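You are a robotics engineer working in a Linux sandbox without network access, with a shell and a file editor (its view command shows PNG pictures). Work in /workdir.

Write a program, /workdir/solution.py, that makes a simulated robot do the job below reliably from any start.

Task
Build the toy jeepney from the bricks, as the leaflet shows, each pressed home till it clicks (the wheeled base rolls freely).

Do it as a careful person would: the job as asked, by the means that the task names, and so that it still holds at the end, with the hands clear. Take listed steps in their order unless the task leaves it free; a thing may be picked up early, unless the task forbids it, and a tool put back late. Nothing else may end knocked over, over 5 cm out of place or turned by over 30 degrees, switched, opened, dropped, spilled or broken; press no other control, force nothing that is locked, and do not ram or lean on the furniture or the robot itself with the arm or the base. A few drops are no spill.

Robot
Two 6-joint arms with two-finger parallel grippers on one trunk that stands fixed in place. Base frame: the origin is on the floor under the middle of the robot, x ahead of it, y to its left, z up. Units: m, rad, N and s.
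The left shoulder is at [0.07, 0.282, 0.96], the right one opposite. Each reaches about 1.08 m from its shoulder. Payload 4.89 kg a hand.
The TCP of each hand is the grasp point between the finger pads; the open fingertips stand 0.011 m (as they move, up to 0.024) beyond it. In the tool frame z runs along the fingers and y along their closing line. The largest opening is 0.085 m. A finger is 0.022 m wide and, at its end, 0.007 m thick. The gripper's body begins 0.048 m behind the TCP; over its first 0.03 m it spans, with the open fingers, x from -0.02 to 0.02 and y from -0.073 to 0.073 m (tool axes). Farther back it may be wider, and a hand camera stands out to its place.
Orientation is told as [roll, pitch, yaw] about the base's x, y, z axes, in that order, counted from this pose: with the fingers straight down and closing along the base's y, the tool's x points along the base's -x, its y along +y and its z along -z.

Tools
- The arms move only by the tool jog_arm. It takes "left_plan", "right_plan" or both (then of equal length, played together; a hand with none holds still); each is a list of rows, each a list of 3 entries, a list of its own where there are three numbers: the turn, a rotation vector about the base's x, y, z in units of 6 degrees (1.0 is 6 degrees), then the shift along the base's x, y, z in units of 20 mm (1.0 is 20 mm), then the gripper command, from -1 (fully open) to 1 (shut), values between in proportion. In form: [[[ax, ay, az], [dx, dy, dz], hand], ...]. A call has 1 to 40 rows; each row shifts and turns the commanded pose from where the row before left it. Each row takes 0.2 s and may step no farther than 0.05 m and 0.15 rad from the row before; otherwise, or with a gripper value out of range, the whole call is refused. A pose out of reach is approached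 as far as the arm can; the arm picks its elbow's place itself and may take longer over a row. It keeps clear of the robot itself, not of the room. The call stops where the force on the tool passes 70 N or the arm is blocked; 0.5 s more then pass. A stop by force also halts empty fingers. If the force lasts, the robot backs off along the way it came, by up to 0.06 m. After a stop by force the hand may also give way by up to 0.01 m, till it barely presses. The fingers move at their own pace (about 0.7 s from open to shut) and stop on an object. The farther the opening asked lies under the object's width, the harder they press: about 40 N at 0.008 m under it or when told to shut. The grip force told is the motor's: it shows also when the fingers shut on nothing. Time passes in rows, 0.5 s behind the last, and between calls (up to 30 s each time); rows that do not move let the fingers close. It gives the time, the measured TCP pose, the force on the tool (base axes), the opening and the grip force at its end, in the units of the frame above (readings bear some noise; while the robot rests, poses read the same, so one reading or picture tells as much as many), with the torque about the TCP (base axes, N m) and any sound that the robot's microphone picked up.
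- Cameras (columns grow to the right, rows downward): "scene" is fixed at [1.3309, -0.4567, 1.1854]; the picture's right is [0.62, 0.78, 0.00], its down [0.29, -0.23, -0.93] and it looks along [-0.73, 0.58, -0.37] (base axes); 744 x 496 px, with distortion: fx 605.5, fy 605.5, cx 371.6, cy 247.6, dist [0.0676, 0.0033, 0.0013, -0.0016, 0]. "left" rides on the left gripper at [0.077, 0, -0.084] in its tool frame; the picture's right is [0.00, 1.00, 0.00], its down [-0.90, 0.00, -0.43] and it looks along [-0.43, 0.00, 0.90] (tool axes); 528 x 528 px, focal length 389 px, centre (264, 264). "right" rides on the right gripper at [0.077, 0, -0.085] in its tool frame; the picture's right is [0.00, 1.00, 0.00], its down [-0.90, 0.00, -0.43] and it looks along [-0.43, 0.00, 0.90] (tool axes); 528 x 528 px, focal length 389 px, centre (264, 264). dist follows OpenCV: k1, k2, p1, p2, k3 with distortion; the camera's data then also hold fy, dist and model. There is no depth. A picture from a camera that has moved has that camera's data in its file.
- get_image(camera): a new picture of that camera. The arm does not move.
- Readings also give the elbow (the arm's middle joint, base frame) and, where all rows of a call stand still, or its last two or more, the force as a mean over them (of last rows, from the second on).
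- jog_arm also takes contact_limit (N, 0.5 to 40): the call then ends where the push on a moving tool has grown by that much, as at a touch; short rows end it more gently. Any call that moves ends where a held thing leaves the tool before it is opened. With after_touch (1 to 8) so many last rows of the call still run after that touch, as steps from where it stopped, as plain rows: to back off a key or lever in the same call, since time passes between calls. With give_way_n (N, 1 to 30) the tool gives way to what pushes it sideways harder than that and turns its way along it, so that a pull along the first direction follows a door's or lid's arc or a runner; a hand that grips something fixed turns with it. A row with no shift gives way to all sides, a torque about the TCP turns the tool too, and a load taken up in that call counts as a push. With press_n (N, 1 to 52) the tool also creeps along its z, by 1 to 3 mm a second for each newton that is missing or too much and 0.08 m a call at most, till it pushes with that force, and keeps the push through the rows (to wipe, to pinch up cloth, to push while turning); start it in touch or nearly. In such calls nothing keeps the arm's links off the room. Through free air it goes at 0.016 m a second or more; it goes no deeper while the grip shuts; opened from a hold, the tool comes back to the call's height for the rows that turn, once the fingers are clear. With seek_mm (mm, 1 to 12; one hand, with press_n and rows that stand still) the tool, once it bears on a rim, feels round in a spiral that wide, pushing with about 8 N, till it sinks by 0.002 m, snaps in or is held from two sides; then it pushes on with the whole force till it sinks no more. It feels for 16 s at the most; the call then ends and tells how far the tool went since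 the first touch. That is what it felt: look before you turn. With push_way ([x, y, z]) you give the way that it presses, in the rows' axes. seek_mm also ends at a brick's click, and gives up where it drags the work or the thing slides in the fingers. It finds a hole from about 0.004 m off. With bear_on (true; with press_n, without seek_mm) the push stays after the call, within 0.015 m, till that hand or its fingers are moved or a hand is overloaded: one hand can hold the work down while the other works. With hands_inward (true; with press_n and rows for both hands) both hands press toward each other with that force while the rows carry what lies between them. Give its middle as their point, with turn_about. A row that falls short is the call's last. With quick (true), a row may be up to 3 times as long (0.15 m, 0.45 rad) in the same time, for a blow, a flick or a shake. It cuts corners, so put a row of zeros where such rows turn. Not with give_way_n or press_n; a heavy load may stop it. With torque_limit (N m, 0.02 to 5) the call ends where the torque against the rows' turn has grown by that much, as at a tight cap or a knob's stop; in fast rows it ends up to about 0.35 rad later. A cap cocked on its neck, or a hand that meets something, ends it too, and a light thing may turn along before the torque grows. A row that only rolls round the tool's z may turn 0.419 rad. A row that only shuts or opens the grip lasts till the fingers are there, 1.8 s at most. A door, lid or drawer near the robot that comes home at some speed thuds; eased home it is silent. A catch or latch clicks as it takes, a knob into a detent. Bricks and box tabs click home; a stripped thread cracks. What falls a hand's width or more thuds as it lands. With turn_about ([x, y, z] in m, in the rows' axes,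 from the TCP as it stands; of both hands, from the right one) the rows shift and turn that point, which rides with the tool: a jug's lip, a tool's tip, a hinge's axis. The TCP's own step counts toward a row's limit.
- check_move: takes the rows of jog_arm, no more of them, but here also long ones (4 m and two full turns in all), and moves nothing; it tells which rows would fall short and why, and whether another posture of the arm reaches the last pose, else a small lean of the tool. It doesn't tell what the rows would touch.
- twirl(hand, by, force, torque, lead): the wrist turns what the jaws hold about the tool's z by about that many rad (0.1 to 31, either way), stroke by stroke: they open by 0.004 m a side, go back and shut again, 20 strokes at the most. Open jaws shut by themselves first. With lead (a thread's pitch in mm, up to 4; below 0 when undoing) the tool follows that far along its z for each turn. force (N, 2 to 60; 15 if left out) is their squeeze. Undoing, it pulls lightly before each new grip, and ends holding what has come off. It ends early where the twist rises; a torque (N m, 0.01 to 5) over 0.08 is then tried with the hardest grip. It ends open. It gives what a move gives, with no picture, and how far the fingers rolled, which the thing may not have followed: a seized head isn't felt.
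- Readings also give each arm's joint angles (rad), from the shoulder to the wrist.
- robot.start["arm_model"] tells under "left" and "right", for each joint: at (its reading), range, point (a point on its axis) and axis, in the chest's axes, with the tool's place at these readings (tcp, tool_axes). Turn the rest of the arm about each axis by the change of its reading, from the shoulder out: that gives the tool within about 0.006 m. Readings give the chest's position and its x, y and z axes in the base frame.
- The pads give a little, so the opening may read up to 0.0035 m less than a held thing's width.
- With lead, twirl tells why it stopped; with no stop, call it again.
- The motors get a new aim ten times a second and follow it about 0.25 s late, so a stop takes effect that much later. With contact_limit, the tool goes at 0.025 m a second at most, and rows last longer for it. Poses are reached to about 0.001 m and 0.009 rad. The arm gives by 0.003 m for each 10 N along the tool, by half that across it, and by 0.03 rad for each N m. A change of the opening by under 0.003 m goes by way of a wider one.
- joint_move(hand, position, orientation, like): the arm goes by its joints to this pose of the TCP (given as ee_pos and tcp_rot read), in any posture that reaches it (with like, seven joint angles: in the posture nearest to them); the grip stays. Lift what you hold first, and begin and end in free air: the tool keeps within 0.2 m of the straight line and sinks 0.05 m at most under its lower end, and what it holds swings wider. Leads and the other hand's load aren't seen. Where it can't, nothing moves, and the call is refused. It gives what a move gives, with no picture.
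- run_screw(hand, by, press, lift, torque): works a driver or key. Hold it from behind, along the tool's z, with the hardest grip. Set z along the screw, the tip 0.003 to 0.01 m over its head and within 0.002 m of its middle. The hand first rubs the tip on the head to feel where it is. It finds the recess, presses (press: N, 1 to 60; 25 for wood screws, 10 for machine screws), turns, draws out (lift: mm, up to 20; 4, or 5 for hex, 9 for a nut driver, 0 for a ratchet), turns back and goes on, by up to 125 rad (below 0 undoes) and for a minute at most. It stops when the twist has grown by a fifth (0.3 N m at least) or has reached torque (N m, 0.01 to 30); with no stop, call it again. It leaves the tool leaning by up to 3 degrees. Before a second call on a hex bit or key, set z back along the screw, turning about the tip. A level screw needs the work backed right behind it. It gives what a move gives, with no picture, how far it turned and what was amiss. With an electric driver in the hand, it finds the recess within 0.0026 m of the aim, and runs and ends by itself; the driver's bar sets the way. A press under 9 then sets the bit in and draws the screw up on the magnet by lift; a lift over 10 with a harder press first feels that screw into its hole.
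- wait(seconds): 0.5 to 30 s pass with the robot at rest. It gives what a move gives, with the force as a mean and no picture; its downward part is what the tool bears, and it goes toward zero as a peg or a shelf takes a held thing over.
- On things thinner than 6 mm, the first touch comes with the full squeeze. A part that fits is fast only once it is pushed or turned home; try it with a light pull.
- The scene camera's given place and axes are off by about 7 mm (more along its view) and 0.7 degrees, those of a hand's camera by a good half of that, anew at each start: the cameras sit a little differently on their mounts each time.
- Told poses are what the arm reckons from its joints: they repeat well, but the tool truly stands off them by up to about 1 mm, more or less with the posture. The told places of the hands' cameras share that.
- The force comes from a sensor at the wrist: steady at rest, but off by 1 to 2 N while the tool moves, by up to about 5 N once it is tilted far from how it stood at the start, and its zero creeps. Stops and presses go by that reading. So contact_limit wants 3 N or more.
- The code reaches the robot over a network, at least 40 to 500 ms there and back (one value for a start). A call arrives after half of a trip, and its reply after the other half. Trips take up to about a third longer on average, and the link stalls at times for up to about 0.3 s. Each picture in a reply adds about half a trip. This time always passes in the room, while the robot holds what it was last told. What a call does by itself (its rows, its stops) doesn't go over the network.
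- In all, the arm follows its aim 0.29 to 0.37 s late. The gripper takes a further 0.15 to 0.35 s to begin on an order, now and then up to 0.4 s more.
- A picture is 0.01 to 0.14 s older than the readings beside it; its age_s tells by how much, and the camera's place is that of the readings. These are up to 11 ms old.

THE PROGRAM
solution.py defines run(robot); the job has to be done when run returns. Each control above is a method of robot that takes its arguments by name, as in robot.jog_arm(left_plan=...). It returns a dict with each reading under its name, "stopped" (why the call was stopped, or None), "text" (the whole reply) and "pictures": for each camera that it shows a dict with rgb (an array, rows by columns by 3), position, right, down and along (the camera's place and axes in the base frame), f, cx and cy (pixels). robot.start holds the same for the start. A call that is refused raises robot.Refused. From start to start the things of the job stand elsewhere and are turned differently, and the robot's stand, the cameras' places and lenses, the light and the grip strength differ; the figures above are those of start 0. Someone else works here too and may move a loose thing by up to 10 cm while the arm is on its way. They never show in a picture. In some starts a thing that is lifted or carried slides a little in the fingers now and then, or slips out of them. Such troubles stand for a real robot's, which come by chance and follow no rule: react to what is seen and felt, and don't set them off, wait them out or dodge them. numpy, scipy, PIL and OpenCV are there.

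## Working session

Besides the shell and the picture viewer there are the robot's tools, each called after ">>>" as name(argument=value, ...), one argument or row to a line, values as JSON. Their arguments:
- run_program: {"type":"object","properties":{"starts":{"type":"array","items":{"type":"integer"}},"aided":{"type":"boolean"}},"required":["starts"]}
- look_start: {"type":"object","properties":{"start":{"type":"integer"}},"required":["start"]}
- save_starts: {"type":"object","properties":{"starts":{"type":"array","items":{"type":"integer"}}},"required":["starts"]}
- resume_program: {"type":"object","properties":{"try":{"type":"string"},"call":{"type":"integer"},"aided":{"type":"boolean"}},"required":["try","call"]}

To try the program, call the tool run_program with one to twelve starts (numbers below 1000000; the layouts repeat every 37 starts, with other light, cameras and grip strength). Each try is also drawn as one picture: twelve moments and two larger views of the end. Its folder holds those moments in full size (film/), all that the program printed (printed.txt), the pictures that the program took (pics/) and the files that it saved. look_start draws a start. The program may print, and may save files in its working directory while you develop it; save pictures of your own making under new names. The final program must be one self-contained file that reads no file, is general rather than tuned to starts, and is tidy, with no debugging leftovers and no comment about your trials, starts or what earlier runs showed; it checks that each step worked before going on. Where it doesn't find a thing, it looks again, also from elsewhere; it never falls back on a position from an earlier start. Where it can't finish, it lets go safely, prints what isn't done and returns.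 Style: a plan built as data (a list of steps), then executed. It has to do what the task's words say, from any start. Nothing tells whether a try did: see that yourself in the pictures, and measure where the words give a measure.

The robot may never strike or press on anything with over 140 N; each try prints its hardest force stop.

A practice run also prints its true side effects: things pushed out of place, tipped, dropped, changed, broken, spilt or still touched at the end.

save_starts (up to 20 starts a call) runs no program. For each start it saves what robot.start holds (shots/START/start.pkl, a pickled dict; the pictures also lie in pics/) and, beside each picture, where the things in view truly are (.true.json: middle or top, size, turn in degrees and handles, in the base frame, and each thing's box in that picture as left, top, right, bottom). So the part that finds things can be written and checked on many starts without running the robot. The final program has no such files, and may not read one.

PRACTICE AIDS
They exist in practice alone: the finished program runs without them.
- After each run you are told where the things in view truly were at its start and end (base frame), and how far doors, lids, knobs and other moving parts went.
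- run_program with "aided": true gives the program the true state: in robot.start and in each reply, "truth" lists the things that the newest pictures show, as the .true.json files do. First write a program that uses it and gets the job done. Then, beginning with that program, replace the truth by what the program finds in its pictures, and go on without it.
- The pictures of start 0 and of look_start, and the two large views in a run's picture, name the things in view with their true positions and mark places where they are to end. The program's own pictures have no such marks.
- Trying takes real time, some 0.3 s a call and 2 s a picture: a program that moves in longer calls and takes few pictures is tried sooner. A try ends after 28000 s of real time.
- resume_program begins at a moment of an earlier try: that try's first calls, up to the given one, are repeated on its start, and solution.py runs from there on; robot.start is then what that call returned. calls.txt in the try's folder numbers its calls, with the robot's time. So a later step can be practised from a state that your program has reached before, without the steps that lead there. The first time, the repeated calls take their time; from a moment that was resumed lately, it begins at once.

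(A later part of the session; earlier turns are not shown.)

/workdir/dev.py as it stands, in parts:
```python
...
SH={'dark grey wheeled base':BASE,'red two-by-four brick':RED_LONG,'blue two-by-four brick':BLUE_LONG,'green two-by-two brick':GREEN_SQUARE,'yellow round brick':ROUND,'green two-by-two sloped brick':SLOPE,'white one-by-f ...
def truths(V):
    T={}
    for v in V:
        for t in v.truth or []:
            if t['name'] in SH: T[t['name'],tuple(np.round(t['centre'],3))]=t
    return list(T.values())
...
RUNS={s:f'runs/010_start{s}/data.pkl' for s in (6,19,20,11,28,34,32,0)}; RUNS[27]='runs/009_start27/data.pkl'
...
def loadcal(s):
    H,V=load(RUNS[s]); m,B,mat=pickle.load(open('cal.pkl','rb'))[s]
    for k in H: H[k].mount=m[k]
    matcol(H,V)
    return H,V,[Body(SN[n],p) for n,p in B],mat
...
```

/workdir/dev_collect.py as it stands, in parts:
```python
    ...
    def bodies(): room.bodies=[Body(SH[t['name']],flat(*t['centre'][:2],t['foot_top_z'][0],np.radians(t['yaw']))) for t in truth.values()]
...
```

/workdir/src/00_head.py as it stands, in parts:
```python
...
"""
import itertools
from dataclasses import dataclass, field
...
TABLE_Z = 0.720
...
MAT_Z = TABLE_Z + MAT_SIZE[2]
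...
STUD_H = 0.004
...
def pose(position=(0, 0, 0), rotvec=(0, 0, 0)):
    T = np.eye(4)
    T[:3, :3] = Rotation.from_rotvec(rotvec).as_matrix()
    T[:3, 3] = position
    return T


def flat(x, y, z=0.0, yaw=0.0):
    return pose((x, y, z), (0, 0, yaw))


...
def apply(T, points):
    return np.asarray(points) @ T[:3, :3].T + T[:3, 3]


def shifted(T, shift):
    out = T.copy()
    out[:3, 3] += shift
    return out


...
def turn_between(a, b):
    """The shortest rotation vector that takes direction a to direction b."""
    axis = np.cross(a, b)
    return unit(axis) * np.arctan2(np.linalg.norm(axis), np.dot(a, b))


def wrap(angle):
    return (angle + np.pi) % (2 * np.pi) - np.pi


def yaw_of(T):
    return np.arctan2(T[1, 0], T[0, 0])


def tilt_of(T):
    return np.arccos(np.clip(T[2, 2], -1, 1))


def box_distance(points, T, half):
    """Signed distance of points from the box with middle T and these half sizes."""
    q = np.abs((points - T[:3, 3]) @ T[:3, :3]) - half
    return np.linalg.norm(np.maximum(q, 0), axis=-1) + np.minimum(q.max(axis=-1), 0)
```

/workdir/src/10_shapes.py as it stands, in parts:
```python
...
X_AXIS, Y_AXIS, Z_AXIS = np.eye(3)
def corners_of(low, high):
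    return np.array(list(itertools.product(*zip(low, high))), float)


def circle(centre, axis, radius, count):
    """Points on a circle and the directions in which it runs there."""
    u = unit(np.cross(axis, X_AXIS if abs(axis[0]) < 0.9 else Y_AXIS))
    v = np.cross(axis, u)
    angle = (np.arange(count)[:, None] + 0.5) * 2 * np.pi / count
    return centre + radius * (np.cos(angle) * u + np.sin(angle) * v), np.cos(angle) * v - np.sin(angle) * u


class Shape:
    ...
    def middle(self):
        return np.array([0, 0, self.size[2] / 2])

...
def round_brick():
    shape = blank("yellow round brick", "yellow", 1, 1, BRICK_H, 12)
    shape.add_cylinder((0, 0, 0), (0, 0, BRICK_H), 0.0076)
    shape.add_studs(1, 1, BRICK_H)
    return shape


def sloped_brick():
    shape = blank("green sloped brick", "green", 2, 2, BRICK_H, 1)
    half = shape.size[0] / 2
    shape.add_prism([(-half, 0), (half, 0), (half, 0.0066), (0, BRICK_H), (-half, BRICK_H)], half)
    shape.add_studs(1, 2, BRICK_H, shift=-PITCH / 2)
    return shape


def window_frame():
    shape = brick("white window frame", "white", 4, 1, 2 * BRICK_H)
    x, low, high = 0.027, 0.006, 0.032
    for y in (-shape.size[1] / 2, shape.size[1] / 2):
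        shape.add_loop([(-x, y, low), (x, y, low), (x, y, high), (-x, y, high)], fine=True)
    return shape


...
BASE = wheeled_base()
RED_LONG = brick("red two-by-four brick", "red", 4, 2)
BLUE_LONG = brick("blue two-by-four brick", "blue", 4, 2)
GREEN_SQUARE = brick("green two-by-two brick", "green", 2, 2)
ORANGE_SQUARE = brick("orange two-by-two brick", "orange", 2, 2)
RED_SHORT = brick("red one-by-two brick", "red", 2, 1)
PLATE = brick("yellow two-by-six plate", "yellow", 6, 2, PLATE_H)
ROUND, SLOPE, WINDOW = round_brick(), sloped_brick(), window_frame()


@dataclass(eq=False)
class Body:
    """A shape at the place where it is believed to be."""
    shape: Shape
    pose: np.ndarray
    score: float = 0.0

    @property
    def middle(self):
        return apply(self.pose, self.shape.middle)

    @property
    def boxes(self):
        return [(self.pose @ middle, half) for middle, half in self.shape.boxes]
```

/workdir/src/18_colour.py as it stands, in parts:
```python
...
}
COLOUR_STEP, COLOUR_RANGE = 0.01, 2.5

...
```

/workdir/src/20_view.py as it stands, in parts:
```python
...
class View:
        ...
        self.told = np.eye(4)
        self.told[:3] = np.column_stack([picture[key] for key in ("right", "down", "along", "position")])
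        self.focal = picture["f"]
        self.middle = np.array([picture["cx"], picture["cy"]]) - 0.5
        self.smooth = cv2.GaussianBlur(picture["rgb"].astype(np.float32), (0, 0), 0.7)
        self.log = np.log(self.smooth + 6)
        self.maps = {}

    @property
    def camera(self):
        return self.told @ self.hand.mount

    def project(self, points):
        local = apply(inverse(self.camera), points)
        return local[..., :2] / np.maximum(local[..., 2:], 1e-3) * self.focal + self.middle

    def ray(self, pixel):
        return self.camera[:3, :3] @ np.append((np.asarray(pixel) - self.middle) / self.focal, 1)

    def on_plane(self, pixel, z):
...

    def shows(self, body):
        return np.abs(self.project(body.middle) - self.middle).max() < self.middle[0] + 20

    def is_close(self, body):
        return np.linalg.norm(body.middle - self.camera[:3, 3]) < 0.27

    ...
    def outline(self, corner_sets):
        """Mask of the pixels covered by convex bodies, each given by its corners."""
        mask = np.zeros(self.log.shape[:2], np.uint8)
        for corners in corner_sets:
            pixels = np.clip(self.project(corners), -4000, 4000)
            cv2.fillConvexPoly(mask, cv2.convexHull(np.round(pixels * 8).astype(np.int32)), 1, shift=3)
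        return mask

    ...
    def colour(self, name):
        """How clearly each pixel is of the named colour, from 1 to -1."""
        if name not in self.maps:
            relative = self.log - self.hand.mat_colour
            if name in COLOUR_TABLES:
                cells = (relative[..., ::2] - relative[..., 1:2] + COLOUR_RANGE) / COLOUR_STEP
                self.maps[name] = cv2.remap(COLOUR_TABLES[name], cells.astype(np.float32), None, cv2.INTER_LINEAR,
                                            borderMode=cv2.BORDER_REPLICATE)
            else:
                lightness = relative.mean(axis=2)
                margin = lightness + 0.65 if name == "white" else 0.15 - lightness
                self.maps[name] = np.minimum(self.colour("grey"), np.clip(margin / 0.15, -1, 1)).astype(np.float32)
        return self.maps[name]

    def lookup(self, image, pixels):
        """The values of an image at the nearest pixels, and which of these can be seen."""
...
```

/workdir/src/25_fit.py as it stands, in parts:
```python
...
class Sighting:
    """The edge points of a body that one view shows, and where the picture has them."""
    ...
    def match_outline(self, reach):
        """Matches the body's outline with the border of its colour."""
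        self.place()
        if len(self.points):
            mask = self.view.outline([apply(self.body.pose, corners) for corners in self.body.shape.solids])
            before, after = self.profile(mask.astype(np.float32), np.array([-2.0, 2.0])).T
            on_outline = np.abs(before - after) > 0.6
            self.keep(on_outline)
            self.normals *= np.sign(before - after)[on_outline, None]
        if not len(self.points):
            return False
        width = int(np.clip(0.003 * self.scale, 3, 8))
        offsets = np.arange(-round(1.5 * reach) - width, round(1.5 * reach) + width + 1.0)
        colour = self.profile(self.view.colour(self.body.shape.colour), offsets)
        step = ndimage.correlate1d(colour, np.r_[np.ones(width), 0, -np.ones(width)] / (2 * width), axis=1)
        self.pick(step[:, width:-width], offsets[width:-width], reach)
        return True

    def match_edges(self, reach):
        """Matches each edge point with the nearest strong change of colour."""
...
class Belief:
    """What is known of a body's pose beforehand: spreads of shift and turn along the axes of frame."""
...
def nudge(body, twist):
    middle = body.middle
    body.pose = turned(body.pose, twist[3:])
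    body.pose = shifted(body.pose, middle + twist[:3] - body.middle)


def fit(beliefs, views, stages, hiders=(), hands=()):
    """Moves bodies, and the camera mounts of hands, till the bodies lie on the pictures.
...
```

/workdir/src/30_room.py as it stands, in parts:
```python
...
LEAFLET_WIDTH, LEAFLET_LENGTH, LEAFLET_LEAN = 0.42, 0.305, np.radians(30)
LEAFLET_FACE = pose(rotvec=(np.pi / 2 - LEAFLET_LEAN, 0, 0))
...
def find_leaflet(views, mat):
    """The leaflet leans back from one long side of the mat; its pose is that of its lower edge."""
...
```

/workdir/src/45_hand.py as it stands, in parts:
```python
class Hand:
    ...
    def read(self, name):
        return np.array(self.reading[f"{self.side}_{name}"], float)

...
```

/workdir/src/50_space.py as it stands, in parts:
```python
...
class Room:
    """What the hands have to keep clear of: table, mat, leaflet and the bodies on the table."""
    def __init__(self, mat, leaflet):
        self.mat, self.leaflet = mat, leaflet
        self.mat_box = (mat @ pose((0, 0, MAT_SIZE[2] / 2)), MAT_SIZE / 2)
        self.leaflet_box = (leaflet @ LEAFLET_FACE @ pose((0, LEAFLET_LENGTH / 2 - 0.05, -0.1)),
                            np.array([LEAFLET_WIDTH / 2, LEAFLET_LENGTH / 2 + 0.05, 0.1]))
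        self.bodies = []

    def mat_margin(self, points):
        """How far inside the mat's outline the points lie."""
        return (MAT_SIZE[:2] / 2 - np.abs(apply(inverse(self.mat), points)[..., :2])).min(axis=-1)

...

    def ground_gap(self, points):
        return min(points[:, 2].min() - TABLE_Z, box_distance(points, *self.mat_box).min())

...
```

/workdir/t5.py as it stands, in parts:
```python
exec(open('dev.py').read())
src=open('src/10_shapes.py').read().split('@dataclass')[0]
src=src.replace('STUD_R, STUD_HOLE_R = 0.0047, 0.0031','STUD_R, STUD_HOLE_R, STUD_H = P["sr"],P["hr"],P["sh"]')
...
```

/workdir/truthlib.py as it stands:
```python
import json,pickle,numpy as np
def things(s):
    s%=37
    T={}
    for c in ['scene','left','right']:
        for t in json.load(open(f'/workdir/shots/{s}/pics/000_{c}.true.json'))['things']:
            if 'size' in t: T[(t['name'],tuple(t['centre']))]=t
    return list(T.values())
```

View /workdir/viz/a.png

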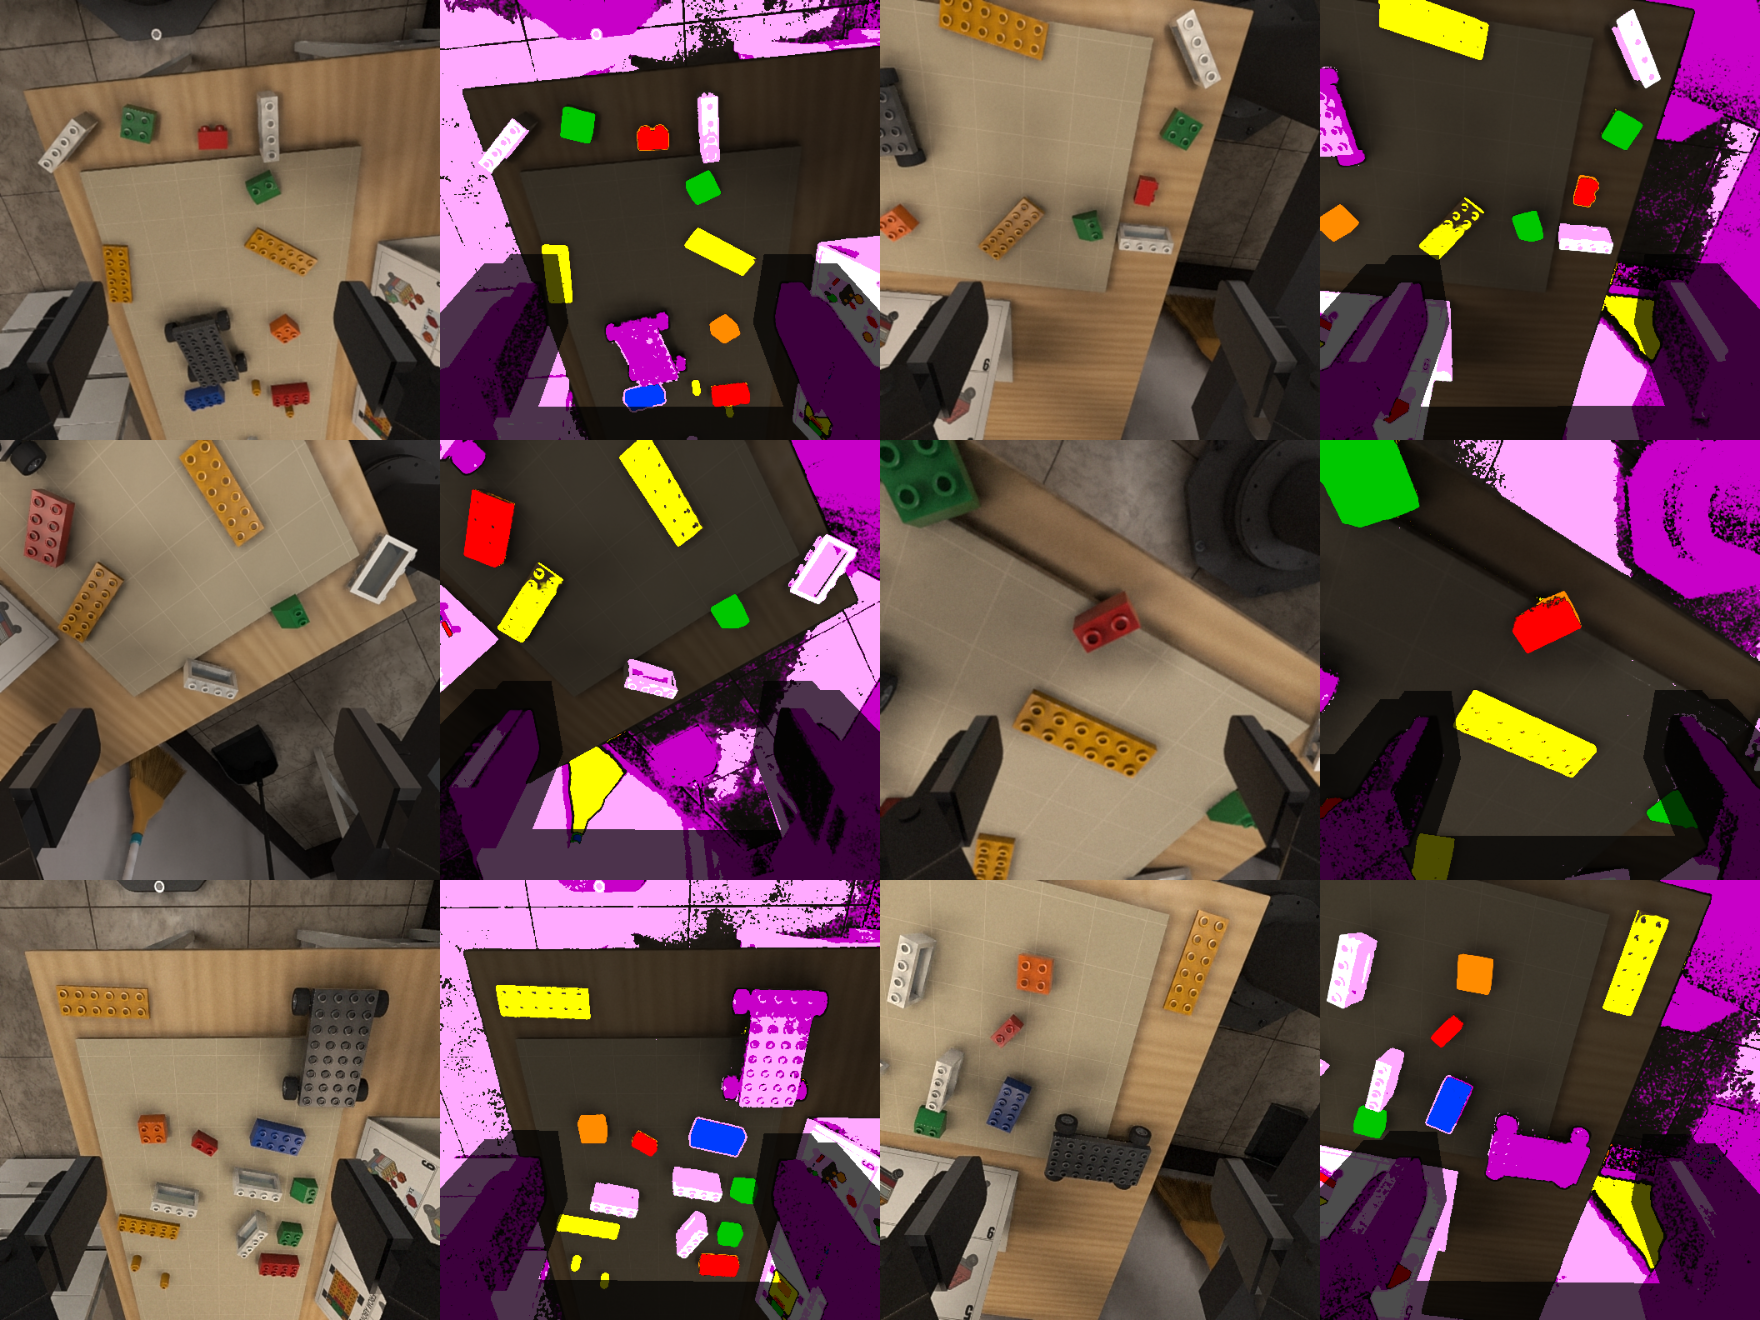

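```bash
cd /workdir && python3 - <<'EOF'
s=open('src/20_view.py').read()
a=s.index('                lightness = relative'); b=s.index('        return self.maps[name]')
s=s[:a]+'''                likely = np.interp(relative.mean(axis=2), *GREY_LIGHTNESS[name])
                self.maps[name] = np.minimum(self.colour("grey"), likely).astype(np.float32)
'''+s[b:]
open('src/20_view.py','w').write(s)
s=open('src/18_colour.py').read()
s=s.replace('COLOUR_STEP, COLOUR_RANGE =','''# How well a grey pixel's lightness (log, against the mat) suits white and dark plastic.
GREY_LIGHTNESS = {"white": ((-0.9, -0.6, -0.2, 0.05), (-1, 0.25, 0.35, 1)),
                  "dark": ((-0.6, -0.3, 0.1, 0.3), (1, 0.6, 0.3, -1))}
COLOUR_STEP, COLOUR_RANGE =''')
open('src/18_colour.py','w').write(s)
EOF
cat > src/55_find.py <<'EOF'
# ---------------------------------------------------------------- finding the parts

COARSE = (("outline", 0.006), ("outline", 0.003))
FINE = (("outline", 0.002), ("edges", 0.0012), ("edges", 0.0007))
LEVEL = (0.02, 0.02, 0.0003, 0.002, 0.002, 0.5)
LOOSE = (0.01, 0.01, 0.004, 0.15, 0.15, 0.3)
GOOD_SCORE = 0.62


def evidence(view, colour, known):
    """The view's map of a colour, blank where the fingers or known bodies account for the picture."""
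    image = view.colour(colour) * view.free
    for other in {body.shape.colour for body in known}:
        covered = view.outline([apply(body.pose, corners) for body in known for corners in body.shape.hulls
                                if body.shape.colour == other and view.shows(body, 150)])
        image[(cv2.dilate(covered, np.ones((5, 5))) > 0) & (view.colour(other) > -0.3)] = 0
    return image


def overlap(body, images):
    """The share of the body's outline and of the colour round it that the two have in common."""
    common = differing = 0
    for view, image in images.items():
        if view.shows(body):
            scale = view.focal / np.linalg.norm(body.middle - view.camera[:3, 3])
            rim = int(0.008 * scale)
            pixels = view.project(apply(body.pose, body.shape.corners))
            (left, top), (right, bottom) = np.clip([pixels.min(axis=0) - rim, pixels.max(axis=0) + rim + 1],
                                                   0, len(image)).astype(int)
            if right > left and bottom > top:
                patch = image[top:bottom, left:right]
                mask = view.outline([apply(body.pose, c) for c in body.shape.hulls])[top:bottom, left:right]
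                inside = patch[mask > 0]
                around = patch[cv2.dilate(mask, np.ones((2 * rim + 1,) * 2)) > mask]
                common += inside.clip(0).sum() / scale
                differing += (around.clip(0).sum() - inside.clip(None, 0).sum()) / scale
    return common / (common + differing + 1e-3)


def edge_support(body, views, hiders):
    """The share of the body's visible edge points that lie on edges in the pictures."""
    support = []
    for view in views:
        if view.shows(body):
            seen = Sighting(body, view, hiders, fine=view.is_close(body))
            reach = max(0.0006 * seen.scale, 1.0)
            if seen.match_edges(reach):
                support.append(seen.weights * np.exp(-0.5 * (seen.offsets / reach) ** 2))
    return np.concatenate(support).mean() if support else 0.0


def spots(images, size, low, high):
    """Places in the box from low to high where the views agree on a blob of this size, best first."""
    step = 0.004
    grid = np.stack(np.meshgrid(*map(np.arange, low, high, (step, step, 0.008)), indexing="ij"), -1)
    total, count = np.zeros(grid.shape[:3]), np.zeros(grid.shape[:3])
    for view, image in images.items():
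        value, seen = view.lookup(image, view.project(grid))
        total += seen * np.where(value > 0, np.sqrt(value.clip(0)), value / 2)
        count += seen & (value != 0)
    votes = (total / (count + 0.3)).clip(0) ** 2
    blob = [ndimage.gaussian_filter(votes, (k * size / step, k * size / step, 0.5), mode="nearest") for k in (1, 2.5)]
    blob = blob[0] - 0.8 * blob[1]
    peaks = (blob == ndimage.maximum_filter(blob, (7, 7, 99))) & (blob > 0.04)
    return grid[peaks][np.argsort(-blob[peaks])]


def resting_poses(shape):
    """The ways the shape can lie, each as a list of its turns about the vertical."""
    tumbles = [(0, 0, 0)]
    if shape is not BASE:
        tumbles += [(2, 0, 0), (1, 0, 0)] + [(0, 1, 0)] * (shape.turns < 4) + [(-1, 0, 0), (0, -1, 0)] * (shape.turns < 2)
    for tumble in tumbles:
        span = 2 * np.pi / (1 if 1 in np.abs(tumble) else shape.turns)
        rest = pose(rotvec=np.multiply(tumble, np.pi / 2)) @ pose(-shape.middle)
        rest[2, 3] -= apply(rest, shape.corners)[:, 2].min()
        yield [flat(0, 0, 0, yaw) @ rest for yaw in np.arange(0, span - 0.01, np.pi / 10)]


def refine(body, images, room, known):
    """Fits all six freedoms of the body, then lays it level if that is how it rests."""
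    fit({body: Belief(body.pose, LOOSE)}, images, FINE, known)
    up = body.pose[:3, np.abs(body.pose[2, :3]).argmax()]
    lean = turn_between(up * np.sign(up[2]), Z_AXIS)
    level = Body(body.shape, body.pose)
    nudge(level, np.r_[0, 0, 0, lean])
    corners = apply(level.pose, body.shape.corners)
    margins = room.mat_margin(corners)
    ground = MAT_Z if margins.max() > 0.003 else TABLE_Z
    sure = margins.min() > 0.003 or margins.max() < -0.003
    gap = ground - corners[:, 2].min()
    if np.linalg.norm(lean) < (0.12 if sure else 0.04) and abs(gap) < (0.005 if sure else 0.002):
        body.pose = shifted(level.pose, gap * Z_AXIS)
        fit({body: Belief(body.pose, LEVEL)}, images, FINE[1:], known)
    body.score = overlap(body, images)
    body.merit = body.score + edge_support(body, images, known)
    return body


def identify(spot, shapes, images, room, known):
    """The shape and pose that best explain the blob at the spot."""
    images = dict(sorted(((view, image) for view, image in images.items()
                          if view.lookup(view.free, view.project(spot))[1]),
                         key=lambda item: np.linalg.norm(item[0].camera[:3, 3] - spot))[:4])
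    place = pose((*spot[:2], max(room.ground(spot), spot[2] - 0.03)))
    guesses = []
    for shape in shapes:
        for turns in resting_poses(shape):
            scores = np.array([overlap(Body(shape, place @ T), images) for T in turns])
            peaks = np.flatnonzero(scores == ndimage.maximum_filter1d(scores, 3, mode="wrap"))
            guesses += [Body(shape, place @ turns[k], scores[k]) for k in peaks[np.argsort(-scores[peaks])[:4]]]
    guesses = sorted(guesses, key=lambda body: -body.score)[:16]
    guesses = [body for body in guesses if body.score > 0.55 * guesses[0].score]
    for body in guesses:
        fit({body: Belief(body.pose, LOOSE)}, images, COARSE, known)
        body.score = overlap(body, images)
    guesses = sorted(guesses, key=lambda body: -body.score)[:6]
    return max((refine(body, images, room, known) for body in guesses if body.score > 0.85 * guesses[0].score - 0.01),
               key=lambda body: body.merit)


def detect(views, wanted, room, low, high):
    """Adds to the room as many of the wanted shapes as the views show in the box from low to high."""
    wanted, found = list(wanted), []
    for colour in dict.fromkeys(shape.colour for shape in wanted):
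        tried = []
        while shapes := list(dict.fromkeys(shape for shape in wanted if shape.colour == colour)):
            images = {view: evidence(view, colour, room.bodies) for view in views}
            size = min(np.sqrt(shape.size[0] * shape.size[1]) for shape in shapes) / 3
            fresh = [spot for spot in spots(images, size, low, high) if room.may_hold_part(spot)
                     and all(np.linalg.norm(spot[:2] - other[:2]) > 0.012 for other in tried)]
            if not fresh or len(tried) > 5:
                break
            body = identify(fresh[0], [shape for shape in SHAPES if shape.colour == colour], images, room, room.bodies)
            if body.score > GOOD_SCORE and body.shape in wanted:
                wanted.remove(body.shape)
                found.append(body)
                room.bodies.append(body)
            else:
                tried.append(fresh[0])
    return found


EOF
python3 - <<'EOF'
s=open('src/10_shapes.py').read()
s=s.replace('''    score: float = 0.0
''','''    score: float = 0.0
    merit: float = 0.0
''')
s=s.replace('''ROUND, SLOPE, WINDOW = round_brick(), sloped_brick(), window_frame()
''','''ROUND, SLOPE, WINDOW = round_brick(), sloped_brick(), window_frame()
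SHAPES = [RED_LONG, RED_SHORT, BLUE_LONG, GREEN_SQUARE, SLOPE, ORANGE_SQUARE, PLATE, ROUND, BASE, WINDOW]
''')
s=s.replace('''    @property
    def corners(self):
        return np.vstack(self.solids)
''','''    @functools.cached_property
    def hulls(self):
        """The solids that make the outline; a field of many studs counts as one."""
        studs = [solid for solid in self.solids if np.ptp(solid[:, 2]) < 1.1 * STUD_H]
        if len(studs) < 8:
            return self.solids
        return [solid for solid in self.solids if np.ptp(solid[:, 2]) > 1.1 * STUD_H] + [hull_of(np.vstack(studs))]

    @functools.cached_property
    def corners(self):
        return hull_of(np.vstack(self.solids))
''')
s=s.replace('''def circle(''','''def hull_of(points):
    return points[ConvexHull(points).vertices]


def circle(''')
open('src/10_shapes.py','w').write(s)
s=open('src/00_head.py').read()
s=s.replace('import itertools','import functools\nimport itertools')
open('src/00_head.py','w').write(s)
s=open('src/20_view.py').read()
s=s.replace('''    def shows(self, body):
        return np.abs(self.project(body.middle) - self.middle).max() < self.middle[0] + 20''','''    def shows(self, body, margin=20):
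        return np.abs(self.project(body.middle) - self.middle).max() < self.middle[0] + margin''')
open('src/20_view.py','w').write(s)
s=open('src/25_fit.py').read()
s=s.replace('for corners in self.body.shape.solids','for corners in self.body.shape.hulls')
open('src/25_fit.py','w').write(s)
s=open('src/50_space.py').read()
s=s.replace('''    def ground_gap(''','''    def may_hold_part(self, point):
        """Whether the point lies near the mat and not in or behind the leaflet."""
        return self.mat_margin(point) > -0.16 and box_distance(point, *self.leaflet_box) > 0.004

    def ground_gap(''')
open('src/50_space.py','w').write(s)
EOF
cat >> dev.py <<'EOF'
INV=[RED_LONG]*2+[RED_SHORT,BLUE_LONG,GREEN_SQUARE,SLOPE,ORANGE_SQUARE]+[PLATE]*2+[ROUND]*2+[BASE]+[WINDOW]*3
def compare(found,T,verbose=False):
    left=list(found); out=[]
    for t in T:
        c=[b for b in left if b.shape is SH[t['name']]]
        mid=lambda b:apply(b.pose,[0,0,t['size'][2]/2])
        b=min(c,key=lambda b:np.linalg.norm(mid(b)-t['centre'])) if c else None
        if b is None or np.linalg.norm(mid(b)-t['centre'])>0.02: print('   MISSING',t['name'],t['centre'],t['tilt']); continue
        left.remove(b); e=(mid(b)-t['centre'])*1000; k=b.shape.turns
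        dy=0 if b.shape is ROUND else np.degrees(wrap(k*(yaw_of(b.pose)-np.radians(t['yaw'])))/k); dt=np.degrees(tilt_of(b.pose))-t['tilt']
        bad=np.linalg.norm(e)>2 or abs(dy)>3 or abs(dt)>3
        if bad or verbose or b.score<.75: print('   ','BAD' if bad else '',b.shape.name,t['centre'],'e',e.round(1),'dyaw %.1f tilt %.0f/%d score %.2f edge %.2f'%(dy,np.degrees(tilt_of(b.pose)),t['tilt'],b.score,b.merit-b.score))
    for b in left: print('   FALSE',b.shape.name,b.middle,'%.2f %.2f'%(b.score,b.merit-b.score))
EOF
cat > t9.py <<'EOF'
exec(open('dev.py').read())
for s in [int(a) for a in sys.argv[1:]] or RUNS:
    H,V,B,mat=loadcal(s); T=truths(V)
    for h in H.values(): h.doubt=0.002
    lf=find_leaflet([v for v in V if v.tag=='over'],mat)[1]; room=Room(mat,lf)
    W=[v for v in V if v.tag in('over','survey')]
    c=apply(mat,corners_of((-.47,-.3,0),(.47,.3,0)))
    t=time.time(); F=detect(W,INV,room,[*c.min(0)[:2],.726],[*c.max(0)[:2],.76]); print(s,len(F),'%.1fs'%(time.time()-t),'min score %.2f'%min(b.score for b in F))
    compare(F,T)
EOF
export OMP_NUM_THREADS=1 OPENBLAS_NUM_THREADS=1; python3 t9.py 6 19 20 11 28 > o1.txt & python3 t9.py 34 32 0 27 > o2.txt; wait; cat o1.txt o2.txt
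```

```text
6 15 16.2s min score 0.65
    BAD red two-by-four brick [1.047, 0.063, 0.732] e [ 1.2 -0.2 -1.6] dyaw -1.6 tilt 9/0 score 0.87 edge 0.66
    BAD red two-by-four brick [0.786, 0.234, 0.741] e [-0.3 10.2 -0.6] dyaw -0.2 tilt 0/0 score 0.83 edge 0.46
     yellow round brick [0.76, 0.176, 0.741] e [ 0.1  0.4 -0.6] dyaw 0.0 tilt 0/0 score 0.75 edge 0.68
    BAD white window frame [0.963, 0.153, 0.75] e [ 0.2  0.2 -4.2] dyaw 0.3 tilt 180/0 score 0.94 edge 0.60
   MISSING white one-by-four window frame [0.317, -0.005, 0.741] 0
   MISSING white one-by-four window frame [0.321, 0.205, 0.741] 0
    BAD yellow two-by-six plate [0.488, 0.22, 0.734] e [4.6 6.1 0.3] dyaw -0.3 tilt 0/0 score 0.76 edge 0.60
    BAD yellow two-by-six plate [0.503, 0.0, 0.734] e [ 0.3 -0.1 -4.6] dyaw -0.1 tilt 180/0 score 0.88 edge 0.61
   MISSING red one-by-two brick [0.329, 0.147, 0.728] 90
   FALSE red one-by-two brick [0.787 0.211 0.739] 0.69 0.54
   FALSE white window frame [0.926 0.435 0.728] 0.65 0.26
   FALSE white window frame [0.595 0.368 0.736] 0.70 0.40
19 15 19.7s min score 0.70
    BAD wheeled base [0.638, -0.069, 0.747] e [-8.1 -9.3 -0.3] dyaw 0.1 tilt 0/0 score 0.74 edge 0.34
    BAD red two-by-four brick [0.629, 0.052, 0.741] e [-1.9 -9.1 -0.7] dyaw 0.3 tilt 0/0 score 0.76 edge 0.42
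    BAD red two-by-four brick [0.829, -0.168, 0.741] e [-5.8 -3.3  1.7] dyaw 0.6 tilt 106/0 score 0.83 edge 0.41
    BAD green two-by-two brick [0.492, -0.174, 0.737] e [ 0.8  1.1 -1.1] dyaw -3.1 tilt 12/15 score 0.95 edge 0.70
    BAD green sloped brick [0.37, 0.1, 0.736] e [-0.6  0.4 -0.4] dyaw -0.3 tilt 13/18 score 0.96 edge 0.73
    BAD white window frame [0.446, 0.194, 0.746] e [ 0.1  0.  -4. ] dyaw 0.1 tilt 171/9 score 0.88 edge 0.70
   MISSING white one-by-four window frame [0.286, 0.036, 0.728] 90
   MISSING yellow two-by-six building plate [0.594, 0.127, 0.734] 0
   MISSING yellow two-by-six building plate [0.465, -0.007, 0.734] 0
    BAD red one-by-two brick [0.432, -0.088, 0.741] e [ 0.5  0.1 -4. ] dyaw 0.2 tilt 178/0 score 0.93 edge 0.69
   FALSE yellow two-by-six plate [0.608 0.154 0.732] 0.70 0.46
   FALSE yellow two-by-six plate [ 0.484 -0.024  0.732] 0.72 0.51
   FALSE white window frame [0.66  0.183 0.759] 0.71 0.27
20 15 15.9s min score 0.85
    BAD red two-by-four brick [0.711, -0.077, 0.741] e [-0.4 -0.8 -5.4] dyaw -0.4 tilt 180/0 score 0.96 edge 0.76
    BAD blue two-by-four brick [0.745, -0.189, 0.741] e [-0.4 -0.9 -5.5] dyaw -0.1 tilt 179/0 score 0.95 edge 0.86
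    BAD green two-by-two brick [0.656, -0.2, 0.741] e [ 0.2 -0.7 -6. ] dyaw 0.2 tilt 180/0 score 0.95 edge 0.83
    BAD yellow round brick [0.839, -0.009, 0.741] e [ 0.1 -0.3 -5.4] dyaw 0.0 tilt 179/0 score 0.87 edge 0.72
    BAD white window frame [0.815, -0.16, 0.75] e [-0.3 -0.7 -5.5] dyaw -0.3 tilt 180/0 score 0.98 edge 0.71
    BAD yellow two-by-six plate [0.606, -0.028, 0.734] e [ 0.3 -0.1 -5.4] dyaw -0.3 tilt 179/0 score 0.94 edge 0.76
    BAD yellow two-by-six plate [0.438, 0.034, 0.734] e [ 0.2 -0.2 -5.2] dyaw -0.1 tilt 180/0 score 0.96 edge 0.77
    BAD orange two-by-two brick [0.654, -0.108, 0.741] e [ 0.1 -1.4 -6.1] dyaw 0.3 tilt 179/0 score 0.96 edge 0.77
    BAD red one-by-two brick [0.548, 0.203, 0.737] e [ 1.7  1.1 -4.6] dyaw 0.1 tilt 168/24 score 0.87 edge 0.56
11 15 10.4s min score 0.74
    BAD wheeled base [0.579, 0.168, 0.747] e [-6.  -0.2 -0.1] dyaw 0.5 tilt 0/0 score 0.87 edge 0.47
    BAD red two-by-four brick [0.973, 0.011, 0.738] e [-0.7  0.  -4.6] dyaw 0.0 tilt 169/11 score 0.94 edge 0.76
    BAD red two-by-four brick [0.647, -0.075, 0.737] e [ 9.2 -0.6 -3.7] dyaw 0.4 tilt 7/21 score 0.78 edge 0.35
    BAD green sloped brick [0.556, -0.078, 0.737] e [-0.2 -0.4 -1.2] dyaw -1.4 tilt 13/23 score 0.92 edge 0.62
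    BAD white window frame [0.782, -0.049, 0.75] e [-0.1  0.5 -4.2] dyaw -0.5 tilt 179/0 score 0.78 edge 0.67
    BAD yellow two-by-six plate [0.326, 0.168, 0.731] e [ 0.3  0.1 -5.2] dyaw 0.1 tilt 176/20 score 0.94 edge 0.57
   MISSING red one-by-two brick [0.292, 0.049, 0.732] 0
   FALSE red one-by-two brick [ 0.625 -0.075  0.733] 0.74 0.46
28 15 9.9s min score 0.68
    BAD red two-by-four brick [0.802, 0.251, 0.741] e [ 1.3 -5.8 -3.2] dyaw -0.6 tilt 86/0 score 0.79 edge 0.45
    BAD red two-by-four brick [1.038, 0.106, 0.738] e [ 1.1 -1.4 -5.4] dyaw 0.8 tilt 170/13 score 0.92 edge 0.67
    BAD blue two-by-four brick [0.535, 0.227, 0.741] e [ 0.6 -0.9 -5.4] dyaw 0.0 tilt 179/0 score 0.93 edge 0.80
   MISSING white one-by-four window frame [0.636, 0.089, 0.75] 0
    BAD yellow two-by-six plate [0.366, 0.029, 0.725] e [ -1.2 -14.7  -5.8] dyaw -0.4 tilt 179/0 score 0.73 edge 0.52
    BAD yellow two-by-six plate [0.713, 0.039, 0.734] e [ 0.8 -0.9 -4.7] dyaw 0.2 tilt 179/0 score 0.97 edge 0.75
    BAD orange two-by-two brick [0.521, 0.068, 0.741] e [ 0.4 -0.9 -5.4] dyaw -0.1 tilt 180/0 score 0.95 edge 0.66
    BAD red one-by-two brick [0.544, 0.133, 0.741] e [ 0.7 -0.7 -5.4] dyaw -0.3 tilt 179/0 score 0.91 edge 0.77
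   FALSE white window frame [0.752 0.345 0.758] 0.68 0.37
34 15 23.8s min score 0.68
    BAD red two-by-four brick [1.003, -0.145, 0.741] e [-7.2  3.9 -6.6] dyaw 0.6 tilt 179/0 score 0.76 edge 0.51
    BAD red two-by-four brick [0.717, 0.015, 0.741] e [ -9.2 -11.2  -6. ] dyaw -0.2 tilt 178/0 score 0.68 edge 0.47
    BAD blue two-by-four brick [0.958, -0.286, 0.732] e [ 0.7 -1.3 -6.2] dyaw 0.1 tilt 179/0 score 0.95 edge 0.79
    BAD green two-by-two brick [0.736, -0.104, 0.741] e [-0.  -1.  -6.5] dyaw 0.1 tilt 180/0 score 0.86 edge 0.73
    BAD yellow round brick [0.957, -0.184, 0.741] e [ 1.  -0.4 -6.3] dyaw 0.0 tilt 179/0 score 0.88 edge 0.69
    BAD green sloped brick [0.605, 0.325, 0.739] e [-0.2 -1.2 -2.3] dyaw -0.7 tilt 15/21 score 0.94 edge 0.54
   MISSING white one-by-four window frame [0.589, 0.046, 0.75] 0
   MISSING yellow two-by-six building plate [0.471, 0.149, 0.734] 18
    BAD orange two-by-two brick [0.624, -0.015, 0.738] e [ 0.7 -0.1 -5. ] dyaw 0.5 tilt 161/22 score 0.97 edge 0.59
   FALSE yellow two-by-six plate [0.461 0.167 0.731] 0.68 0.36
   FALSE white window frame [0.781 0.329 0.752] 0.72 0.25
32 14 13.0s min score 0.69
    BAD red two-by-four brick [0.778, 0.016, 0.741] e [-3.3 -8.2  3.7] dyaw -0.7 tilt 90/0 score 0.72 edge 0.28
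    BAD red two-by-four brick [0.79, 0.146, 0.741] e [-4.3 -8.9 -6. ] dyaw -0.4 tilt 178/0 score 0.76 edge 0.50
    BAD blue two-by-four brick [0.848, 0.134, 0.741] e [-1.  -0.5 -5.4] dyaw -0.1 tilt 179/0 score 0.94 edge 0.72
    BAD green two-by-two brick [0.714, -0.122, 0.738] e [-1.3  0.  -5.4] dyaw -2.0 tilt 168/17 score 0.94 edge 0.57
   MISSING green two-by-two sloped brick [0.388, -0.047, 0.737] 21
   MISSING white one-by-four window frame [0.956, 0.064, 0.75] 0
    BAD yellow two-by-six plate [0.441, 0.045, 0.734] e [-1.3 -0.3 -5.7] dyaw -0.1 tilt 179/0 score 0.96 edge 0.72
    BAD yellow two-by-six plate [0.467, 0.182, 0.734] e [ -1.1 -18.1  -4.8] dyaw 0.2 tilt 177/0 score 0.69 edge 0.50
    BAD orange two-by-two brick [0.531, 0.167, 0.741] e [-0.9  0.2 -5.3] dyaw 0.1 tilt 179/0 score 0.95 edge 0.75
    BAD red one-by-two brick [0.394, 0.144, 0.737] e [ 0.5 -0.2 -2.8] dyaw 0.3 tilt 161/23 score 0.91 edge 0.62
   FALSE white window frame [0.926 0.263 0.752] 0.73 0.17
0 15 15.2s min score 0.69
    BAD red two-by-four brick [0.731, 0.01, 0.741] e [  0.4 -10.5  -4. ] dyaw 0.4 tilt 178/0 score 0.73 edge 0.47
    BAD red two-by-four brick [0.878, 0.062, 0.741] e [ 0.6  0.2 -5.5] dyaw -0.1 tilt 179/0 score 0.97 edge 0.78
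    BAD white window frame [0.397, 0.0, 0.75] e [ 0.2  0.5 -4. ] dyaw 0.2 tilt 179/0 score 0.94 edge 0.73
   MISSING white one-by-four window frame [0.423, 0.296, 0.75] 0
   MISSING yellow two-by-six building plate [0.738, 0.16, 0.734] 0
   MISSING red one-by-two brick [0.447, 0.258, 0.741] 0
   FALSE red one-by-two brick [0.73  0.033 0.737] 0.79 0.54
   FALSE yellow two-by-six plate [0.211 0.357 0.723] 0.84 0.28
   FALSE white window frame [0.703 0.354 0.736] 0.69 0.35
27 15 18.4s min score 0.67
    BAD red two-by-four brick [0.898, -0.092, 0.741] e [-9.5 -2.7 -0.4] dyaw 0.4 tilt 0/0 score 0.72 edge 0.43
    BAD red two-by-four brick [0.945, -0.21, 0.741] e [-0.2  0.5 -2.9] dyaw 0.5 tilt 178/0 score 0.96 edge 0.61
    BAD yellow round brick [0.919, -0.32, 0.732] e [-1.4  1.9 -0.3] dyaw 0.0 tilt 180/0 score 0.90 edge 0.47
   MISSING white one-by-four window frame [0.533, 0.296, 0.732] 104
   MISSING white one-by-four window frame [0.593, 0.191, 0.75] 0
   MISSING yellow two-by-six building plate [0.682, 0.349, 0.734] 0
   FALSE yellow two-by-six plate [0.703 0.332 0.732] 0.67 0.54
   FALSE white window frame [1.094 0.068 0.758] 0.76 0.31
   FALSE white window frame [0.878 0.27  0.746] 0.69 0.31
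```

```bash
cd /workdir && cat > src/55_find.py <<'EOF'
# ---------------------------------------------------------------- finding the parts

COARSE = (("outline", 0.008), ("outline", 0.004), ("outline", 0.003))
FINE = (("outline", 0.002), ("edges", 0.0015), ("edges", 0.001), ("edges", 0.0007))
LEVEL = (0.02, 0.02, 0.0003, 0.002, 0.002, 0.5)
STIFF = (0.02, 0.02, 0.002, 0.08, 0.08, 0.5)
LOOSE = (0.01, 0.01, 0.005, 0.3, 0.3, 0.3)


def evidence(view, colour, room, known):
    """The view's map of a colour, blank where the fingers, the leaflet or known bodies account for the picture."""
    image = view.colour(colour) * view.free
    if colour in GREY_LIGHTNESS:
        image[(view.outline([room.leaflet_corners]) > 0) & (image > 0)] = 0
    for other in {body.shape.colour for body in known}:
        covered = view.outline([apply(body.pose, corners) for body in known for corners in body.shape.hulls
                                if body.shape.colour == other and view.shows(body, 150)])
        image[(cv2.dilate(covered, np.ones((5, 5))) > 0) & (view.colour(other) > -0.3)] = 0
    return image


def overlap(body, images):
    """The share of the body's outline and of the colour round it that the two have in common."""
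    common = differing = 0
    for view, image in images.items():
        if view.shows(body):
            scale = view.focal / np.linalg.norm(body.middle - view.camera[:3, 3])
            rim = int(0.008 * scale)
            pixels = view.project(apply(body.pose, body.shape.corners))
            (left, top), (right, bottom) = np.clip([pixels.min(axis=0) - rim, pixels.max(axis=0) + rim + 1],
                                                   0, len(image)).astype(int)
            if right > left and bottom > top:
                patch = image[top:bottom, left:right]
                mask = view.outline([apply(body.pose, c) for c in body.shape.hulls])[top:bottom, left:right]
                inside = patch[mask > 0]
                around = patch[cv2.dilate(mask, np.ones((2 * rim + 1,) * 2)) > mask]
                common += inside.clip(0).sum() / scale
                differing += (around.clip(0).sum() - inside.clip(None, 0).sum()) / scale
    return common / (common + differing + 1e-3)


def edge_support(body, views, hiders):
    """For each visible edge point of the body, how well it lies on an edge in the picture."""
    support = [np.zeros(1)]
    for view in views:
        if view.shows(body):
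            seen = Sighting(body, view, hiders, fine=view.is_close(body))
            reach = max(0.0006 * seen.scale, 1.0)
            if seen.match_edges(reach):
                support.append(seen.weights * np.exp(-0.5 * (seen.offsets / reach) ** 2))
    return np.concatenate(support)


def spots(images, size, low, high):
    """Places in the box from low to high where the views agree on a blob of this size, best first."""
    step = 0.004
    grid = np.stack(np.meshgrid(*map(np.arange, low, high, (step, step, 0.008)), indexing="ij"), -1)
    total, count = np.zeros(grid.shape[:3]), np.zeros(grid.shape[:3])
    for view, image in images.items():
        value, seen = view.lookup(image, view.project(grid))
        total += seen * np.where(value > 0, np.sqrt(value.clip(0)), value / 2)
        count += seen & (value != 0)
    votes = (total / (count + 0.7)).clip(0) ** 2
    blob = [ndimage.gaussian_filter(votes, (k * size / step, k * size / step, 0.5), mode="nearest") for k in (1, 2.5)]
    blob = blob[0] - 0.8 * blob[1]
    peaks = np.argwhere((blob == ndimage.maximum_filter(blob, (7, 7, 99))) & (blob > 0.03))
    for i, j, k in sorted(peaks, key=lambda peak: -blob[tuple(peak)]):
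        layer = ndimage.gaussian_filter(votes[..., k], 1)
        regions = ndimage.label(layer > 0.4 * layer[i, j])[0]
        cells = grid[..., k, :][regions == regions[i, j]]
        yield cells[np.linalg.norm(cells - grid[i, j, k], axis=1) < 0.1].mean(axis=0), grid[i, j, k]


def resting_poses(shape):
    """The ways the shape can lie, each as a list of its turns about the vertical."""
    tumbles = [(0, 0, 0)]
    if shape is not BASE:
        tumbles += [(2, 0, 0), (1, 0, 0)] + [(0, 1, 0)] * (shape.turns < 4) + [(-1, 0, 0), (0, -1, 0)] * (shape.turns < 2)
    for tumble in tumbles:
        span = 2 * np.pi / (1 if 1 in np.abs(tumble) else shape.turns)
        rest = pose(rotvec=np.multiply(tumble, np.pi / 2)) @ pose(-shape.middle)
        rest[2, 3] -= apply(rest, shape.corners)[:, 2].min()
        yield [flat(0, 0, 0, yaw) @ rest for yaw in np.arange(0, span - 0.01, np.pi / 10)]


def refine(body, images, room, known):
    """Fits all six freedoms of the body, lays it level if that is how it rests, and rates the result."""
    fit({body: Belief(body.pose, LOOSE)}, images, FINE, known)
    up = body.pose[:3, np.abs(body.pose[2, :3]).argmax()]
    lean = turn_between(up * np.sign(up[2]), Z_AXIS)
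    level = Body(body.shape, body.pose)
    nudge(level, np.r_[0, 0, 0, lean])
    corners = apply(level.pose, body.shape.corners)
    margins = room.mat_margin(corners)
    gap = (MAT_Z if margins.max() > 0.003 else TABLE_Z) - corners[:, 2].min()
    astride = margins.min() < 0.003 and margins.max() > -0.003
    if np.linalg.norm(lean) < (0.04 if astride else 0.2) and abs(gap) < (0.002 if astride else 0.006):
        body.pose = shifted(level.pose, gap * Z_AXIS)
        fit({body: Belief(body.pose, LEVEL)}, images, FINE[1:], known)
    support = edge_support(body, images, known)
    body.score = overlap(body, images) + support.mean()
    return body.score + 0.25 * np.log(len(support)) + 0.05 * body.pose[2, 2] - min(40 * room.misfit(body), 0.25)


def identify(places, shapes, images, room, known):
    """The shape and pose that best explain the blob at these places."""
    images = dict(sorted(((view, image) for view, image in images.items()
                          if view.lookup(view.free, view.project(places[0]))[1]),
                         key=lambda item: np.linalg.norm(item[0].camera[:3, 3] - places[0]))[:4])
    guesses = []
    for spot, shape in itertools.product(places[:1 + (np.linalg.norm(places[0] - places[-1]) > 0.008)], shapes):
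        place = pose((*spot[:2], room.ground(spot) if spot[2] < 0.77 else spot[2] - 0.01))
        for turns in resting_poses(shape):
            scores = np.array([overlap(Body(shape, place @ T), images) for T in turns]) + 0.04 * turns[0][2, 2]
            peaks = np.flatnonzero(scores == ndimage.maximum_filter1d(scores, 3, mode="wrap"))
            guesses += [Body(shape, place @ turns[k], scores[k]) for k in peaks[np.argsort(-scores[peaks])[:4]]]
    guesses = sorted(guesses, key=lambda body: -body.score)[:14]
    guesses = [body for body in guesses if body.score > 0.6 * guesses[0].score] or guesses[:1]
    for body in guesses:
        fit({body: Belief(body.pose, STIFF)}, images, COARSE, known)
        body.score = overlap(body, images) + 0.04 * body.pose[2, 2]
    guesses = sorted(guesses, key=lambda body: -body.score)[:6]
    guesses = [body for body in guesses if body.score >= guesses[0].score - 0.15]
    return max(guesses, key=lambda body: refine(body, images, room, known))


def detect(views, wanted, room, low, high):
    """Adds to the room as many of the wanted shapes as the views show in the box from low to high."""
    found = []
    for colour in dict.fromkeys(shape.colour for shape in wanted):
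        shapes = [shape for shape in SHAPES if shape.colour == colour]
        size = min(np.sqrt(shape.size[0] * shape.size[1]) for shape in shapes) / 3
        count = sum(shape.colour == colour for shape in wanted)
        bodies, tried = [], []
        while sum(body.score > SURE_SCORE for body in bodies) < count and len(tried) < count + 5:
            known = room.bodies + bodies
            images = {view: evidence(view, colour, room, known) for view in views}
            places = next((places for places in spots(images, size, low, high) if room.may_hold_part(places[0])
                           and all(np.linalg.norm(places[1] - other) > 0.012 for other in tried)), None)
            if places is None:
                break
            tried.append(places[1])
            body = identify(places, shapes, images, room, known)
            if body.score > FAIR_SCORE and all(np.linalg.norm(body.middle - other.middle) > 0.012 for other in known):
                bodies.append(body)
        for shape in shapes:
            best = sorted((body for body in bodies if body.shape is shape), key=lambda body: -body.score)
            found += best[:wanted.count(shape)]
            room.bodies += best[:wanted.count(shape)]
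    return found


EOF
python3 - <<'EOF'
s=open('src/55_find.py').read()
s=s.replace('LOOSE = (0.01, 0.01, 0.005, 0.3, 0.3, 0.3)\n','LOOSE = (0.01, 0.01, 0.005, 0.3, 0.3, 0.3)\nFAIR_SCORE, SURE_SCORE = 1.1, 1.35\n')
open('src/55_find.py','w').write(s)
s=open('src/10_shapes.py').read()
s=s.replace("    merit: float = 0.0\n","")
open('src/10_shapes.py','w').write(s)
s=open('src/50_space.py').read()
s=s.replace('''        self.bodies = []
''','''        self.leaflet_corners = apply(leaflet @ LEAFLET_FACE, corners_of(
            (-LEAFLET_WIDTH / 2 - 0.01, -0.008, -0.005), (LEAFLET_WIDTH / 2 + 0.01, LEAFLET_LENGTH + 0.01, 0.005)))
        self.bodies = []
''')
s=s.replace('''    def may_hold_part(''','''    def misfit(self, body):
        """How far the body floats over the ground or is sunk into it."""
        corners = apply(body.pose, body.shape.corners)
        least, most = ((corners[:, 2] - np.where(self.mat_margin(corners) > edge, MAT_Z, TABLE_Z)).min()
                       for edge in (-0.005, 0.005))
        return max(least, -most, 0)

    def may_hold_part(''')
open('src/50_space.py','w').write(s)
s=open('dev.py').read()
s=s.replace("score %.2f edge %.2f'%(dy,np.degrees(tilt_of(b.pose)),t['tilt'],b.score,b.merit-b.score))","score %.2f'%(dy,np.degrees(tilt_of(b.pose)),t['tilt'],b.score))").replace("'%.2f %.2f'%(b.score,b.merit-b.score)","'%.2f'%b.score").replace("b.score<.75","b.score<1.3")
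open('dev.py','w').write(s)
EOF
export OMP_NUM_THREADS=1 OPENBLAS_NUM_THREADS=1; python3 t9.py 6 19 20 11 28 > o1.txt & python3 t9.py 34 32 0 27 > o2.txt; wait; cat o1.txt o2.txt
```

```text
6 14 25.0s min score 1.13
    BAD red two-by-four brick [1.047, 0.063, 0.732] e [-5.   3.4  3.7] dyaw -9.6 tilt 90/0 score 1.13
   MISSING white one-by-four window frame [0.317, -0.005, 0.741] 0
19 15 23.5s min score 1.47
    BAD green two-by-two brick [0.492, -0.174, 0.737] e [ 0.9  1.  -1.4] dyaw -3.0 tilt 13/15 score 1.64
    BAD green sloped brick [0.37, 0.1, 0.736] e [-0.6  0.4 -0.3] dyaw -0.3 tilt 14/18 score 1.69
20 15 26.8s min score 1.42
    BAD red one-by-two brick [0.548, 0.203, 0.737] e [ 0.9  1.7 -1.9] dyaw 0.4 tilt 13/24 score 1.42
11 15 14.5s min score 1.43
    BAD red two-by-four brick [0.647, -0.075, 0.737] e [ 0.1  0.5 -2.7] dyaw 0.0 tilt 2/21 score 1.50
    BAD green sloped brick [0.556, -0.078, 0.737] e [ 0.1 -0.3 -2. ] dyaw -0.0 tilt 17/23 score 1.60
    BAD yellow two-by-six plate [0.326, 0.168, 0.731] e [ 0.6 -0.  -0.7] dyaw 0.1 tilt 4/20 score 1.51
28 15 15.8s min score 1.50
    BAD red two-by-four brick [1.038, 0.106, 0.738] e [ 1.7 -1.4 -1.8] dyaw 0.5 tilt 11/13 score 1.57
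34 15 25.8s min score 1.26
    BAD red two-by-four brick [1.003, -0.145, 0.741] e [ 1.2 -0.2 -2.8] dyaw 0.2 tilt 1/0 score 1.66
    BAD green two-by-two brick [0.736, -0.104, 0.741] e [-0.1 -0.9 -2.9] dyaw 0.0 tilt 1/0 score 1.58
    BAD green sloped brick [0.605, 0.325, 0.739] e [ 0.1 -1.4 -3. ] dyaw -0.9 tilt 14/21 score 1.44
    BAD yellow two-by-six plate [0.471, 0.149, 0.734] e [-1.2 -0.6  1.9] dyaw -0.5 tilt 14/18 score 1.45
    BAD orange two-by-two brick [0.624, -0.015, 0.738] e [ 0.6 -1.7 -3.8] dyaw -7.9 tilt 5/22 score 1.26
32 15 15.2s min score 1.23
   MISSING green two-by-two brick [0.714, -0.122, 0.738] 17
   MISSING green two-by-two sloped brick [0.388, -0.047, 0.737] 21
    BAD red one-by-two brick [0.394, 0.144, 0.737] e [ 0.1  1.4 -5.1] dyaw -0.6 tilt 170/23 score 1.23
   FALSE green two-by-two brick [ 0.386 -0.047  0.735] 1.43
   FALSE green sloped brick [ 0.713 -0.123  0.731] 1.41
0 15 15.5s min score 1.38
27 15 27.6s min score 1.32
    BAD white window frame [0.533, 0.296, 0.732] e [ 3.4  0.4 -3.4] dyaw -1.1 tilt 99/104 score 1.44
```

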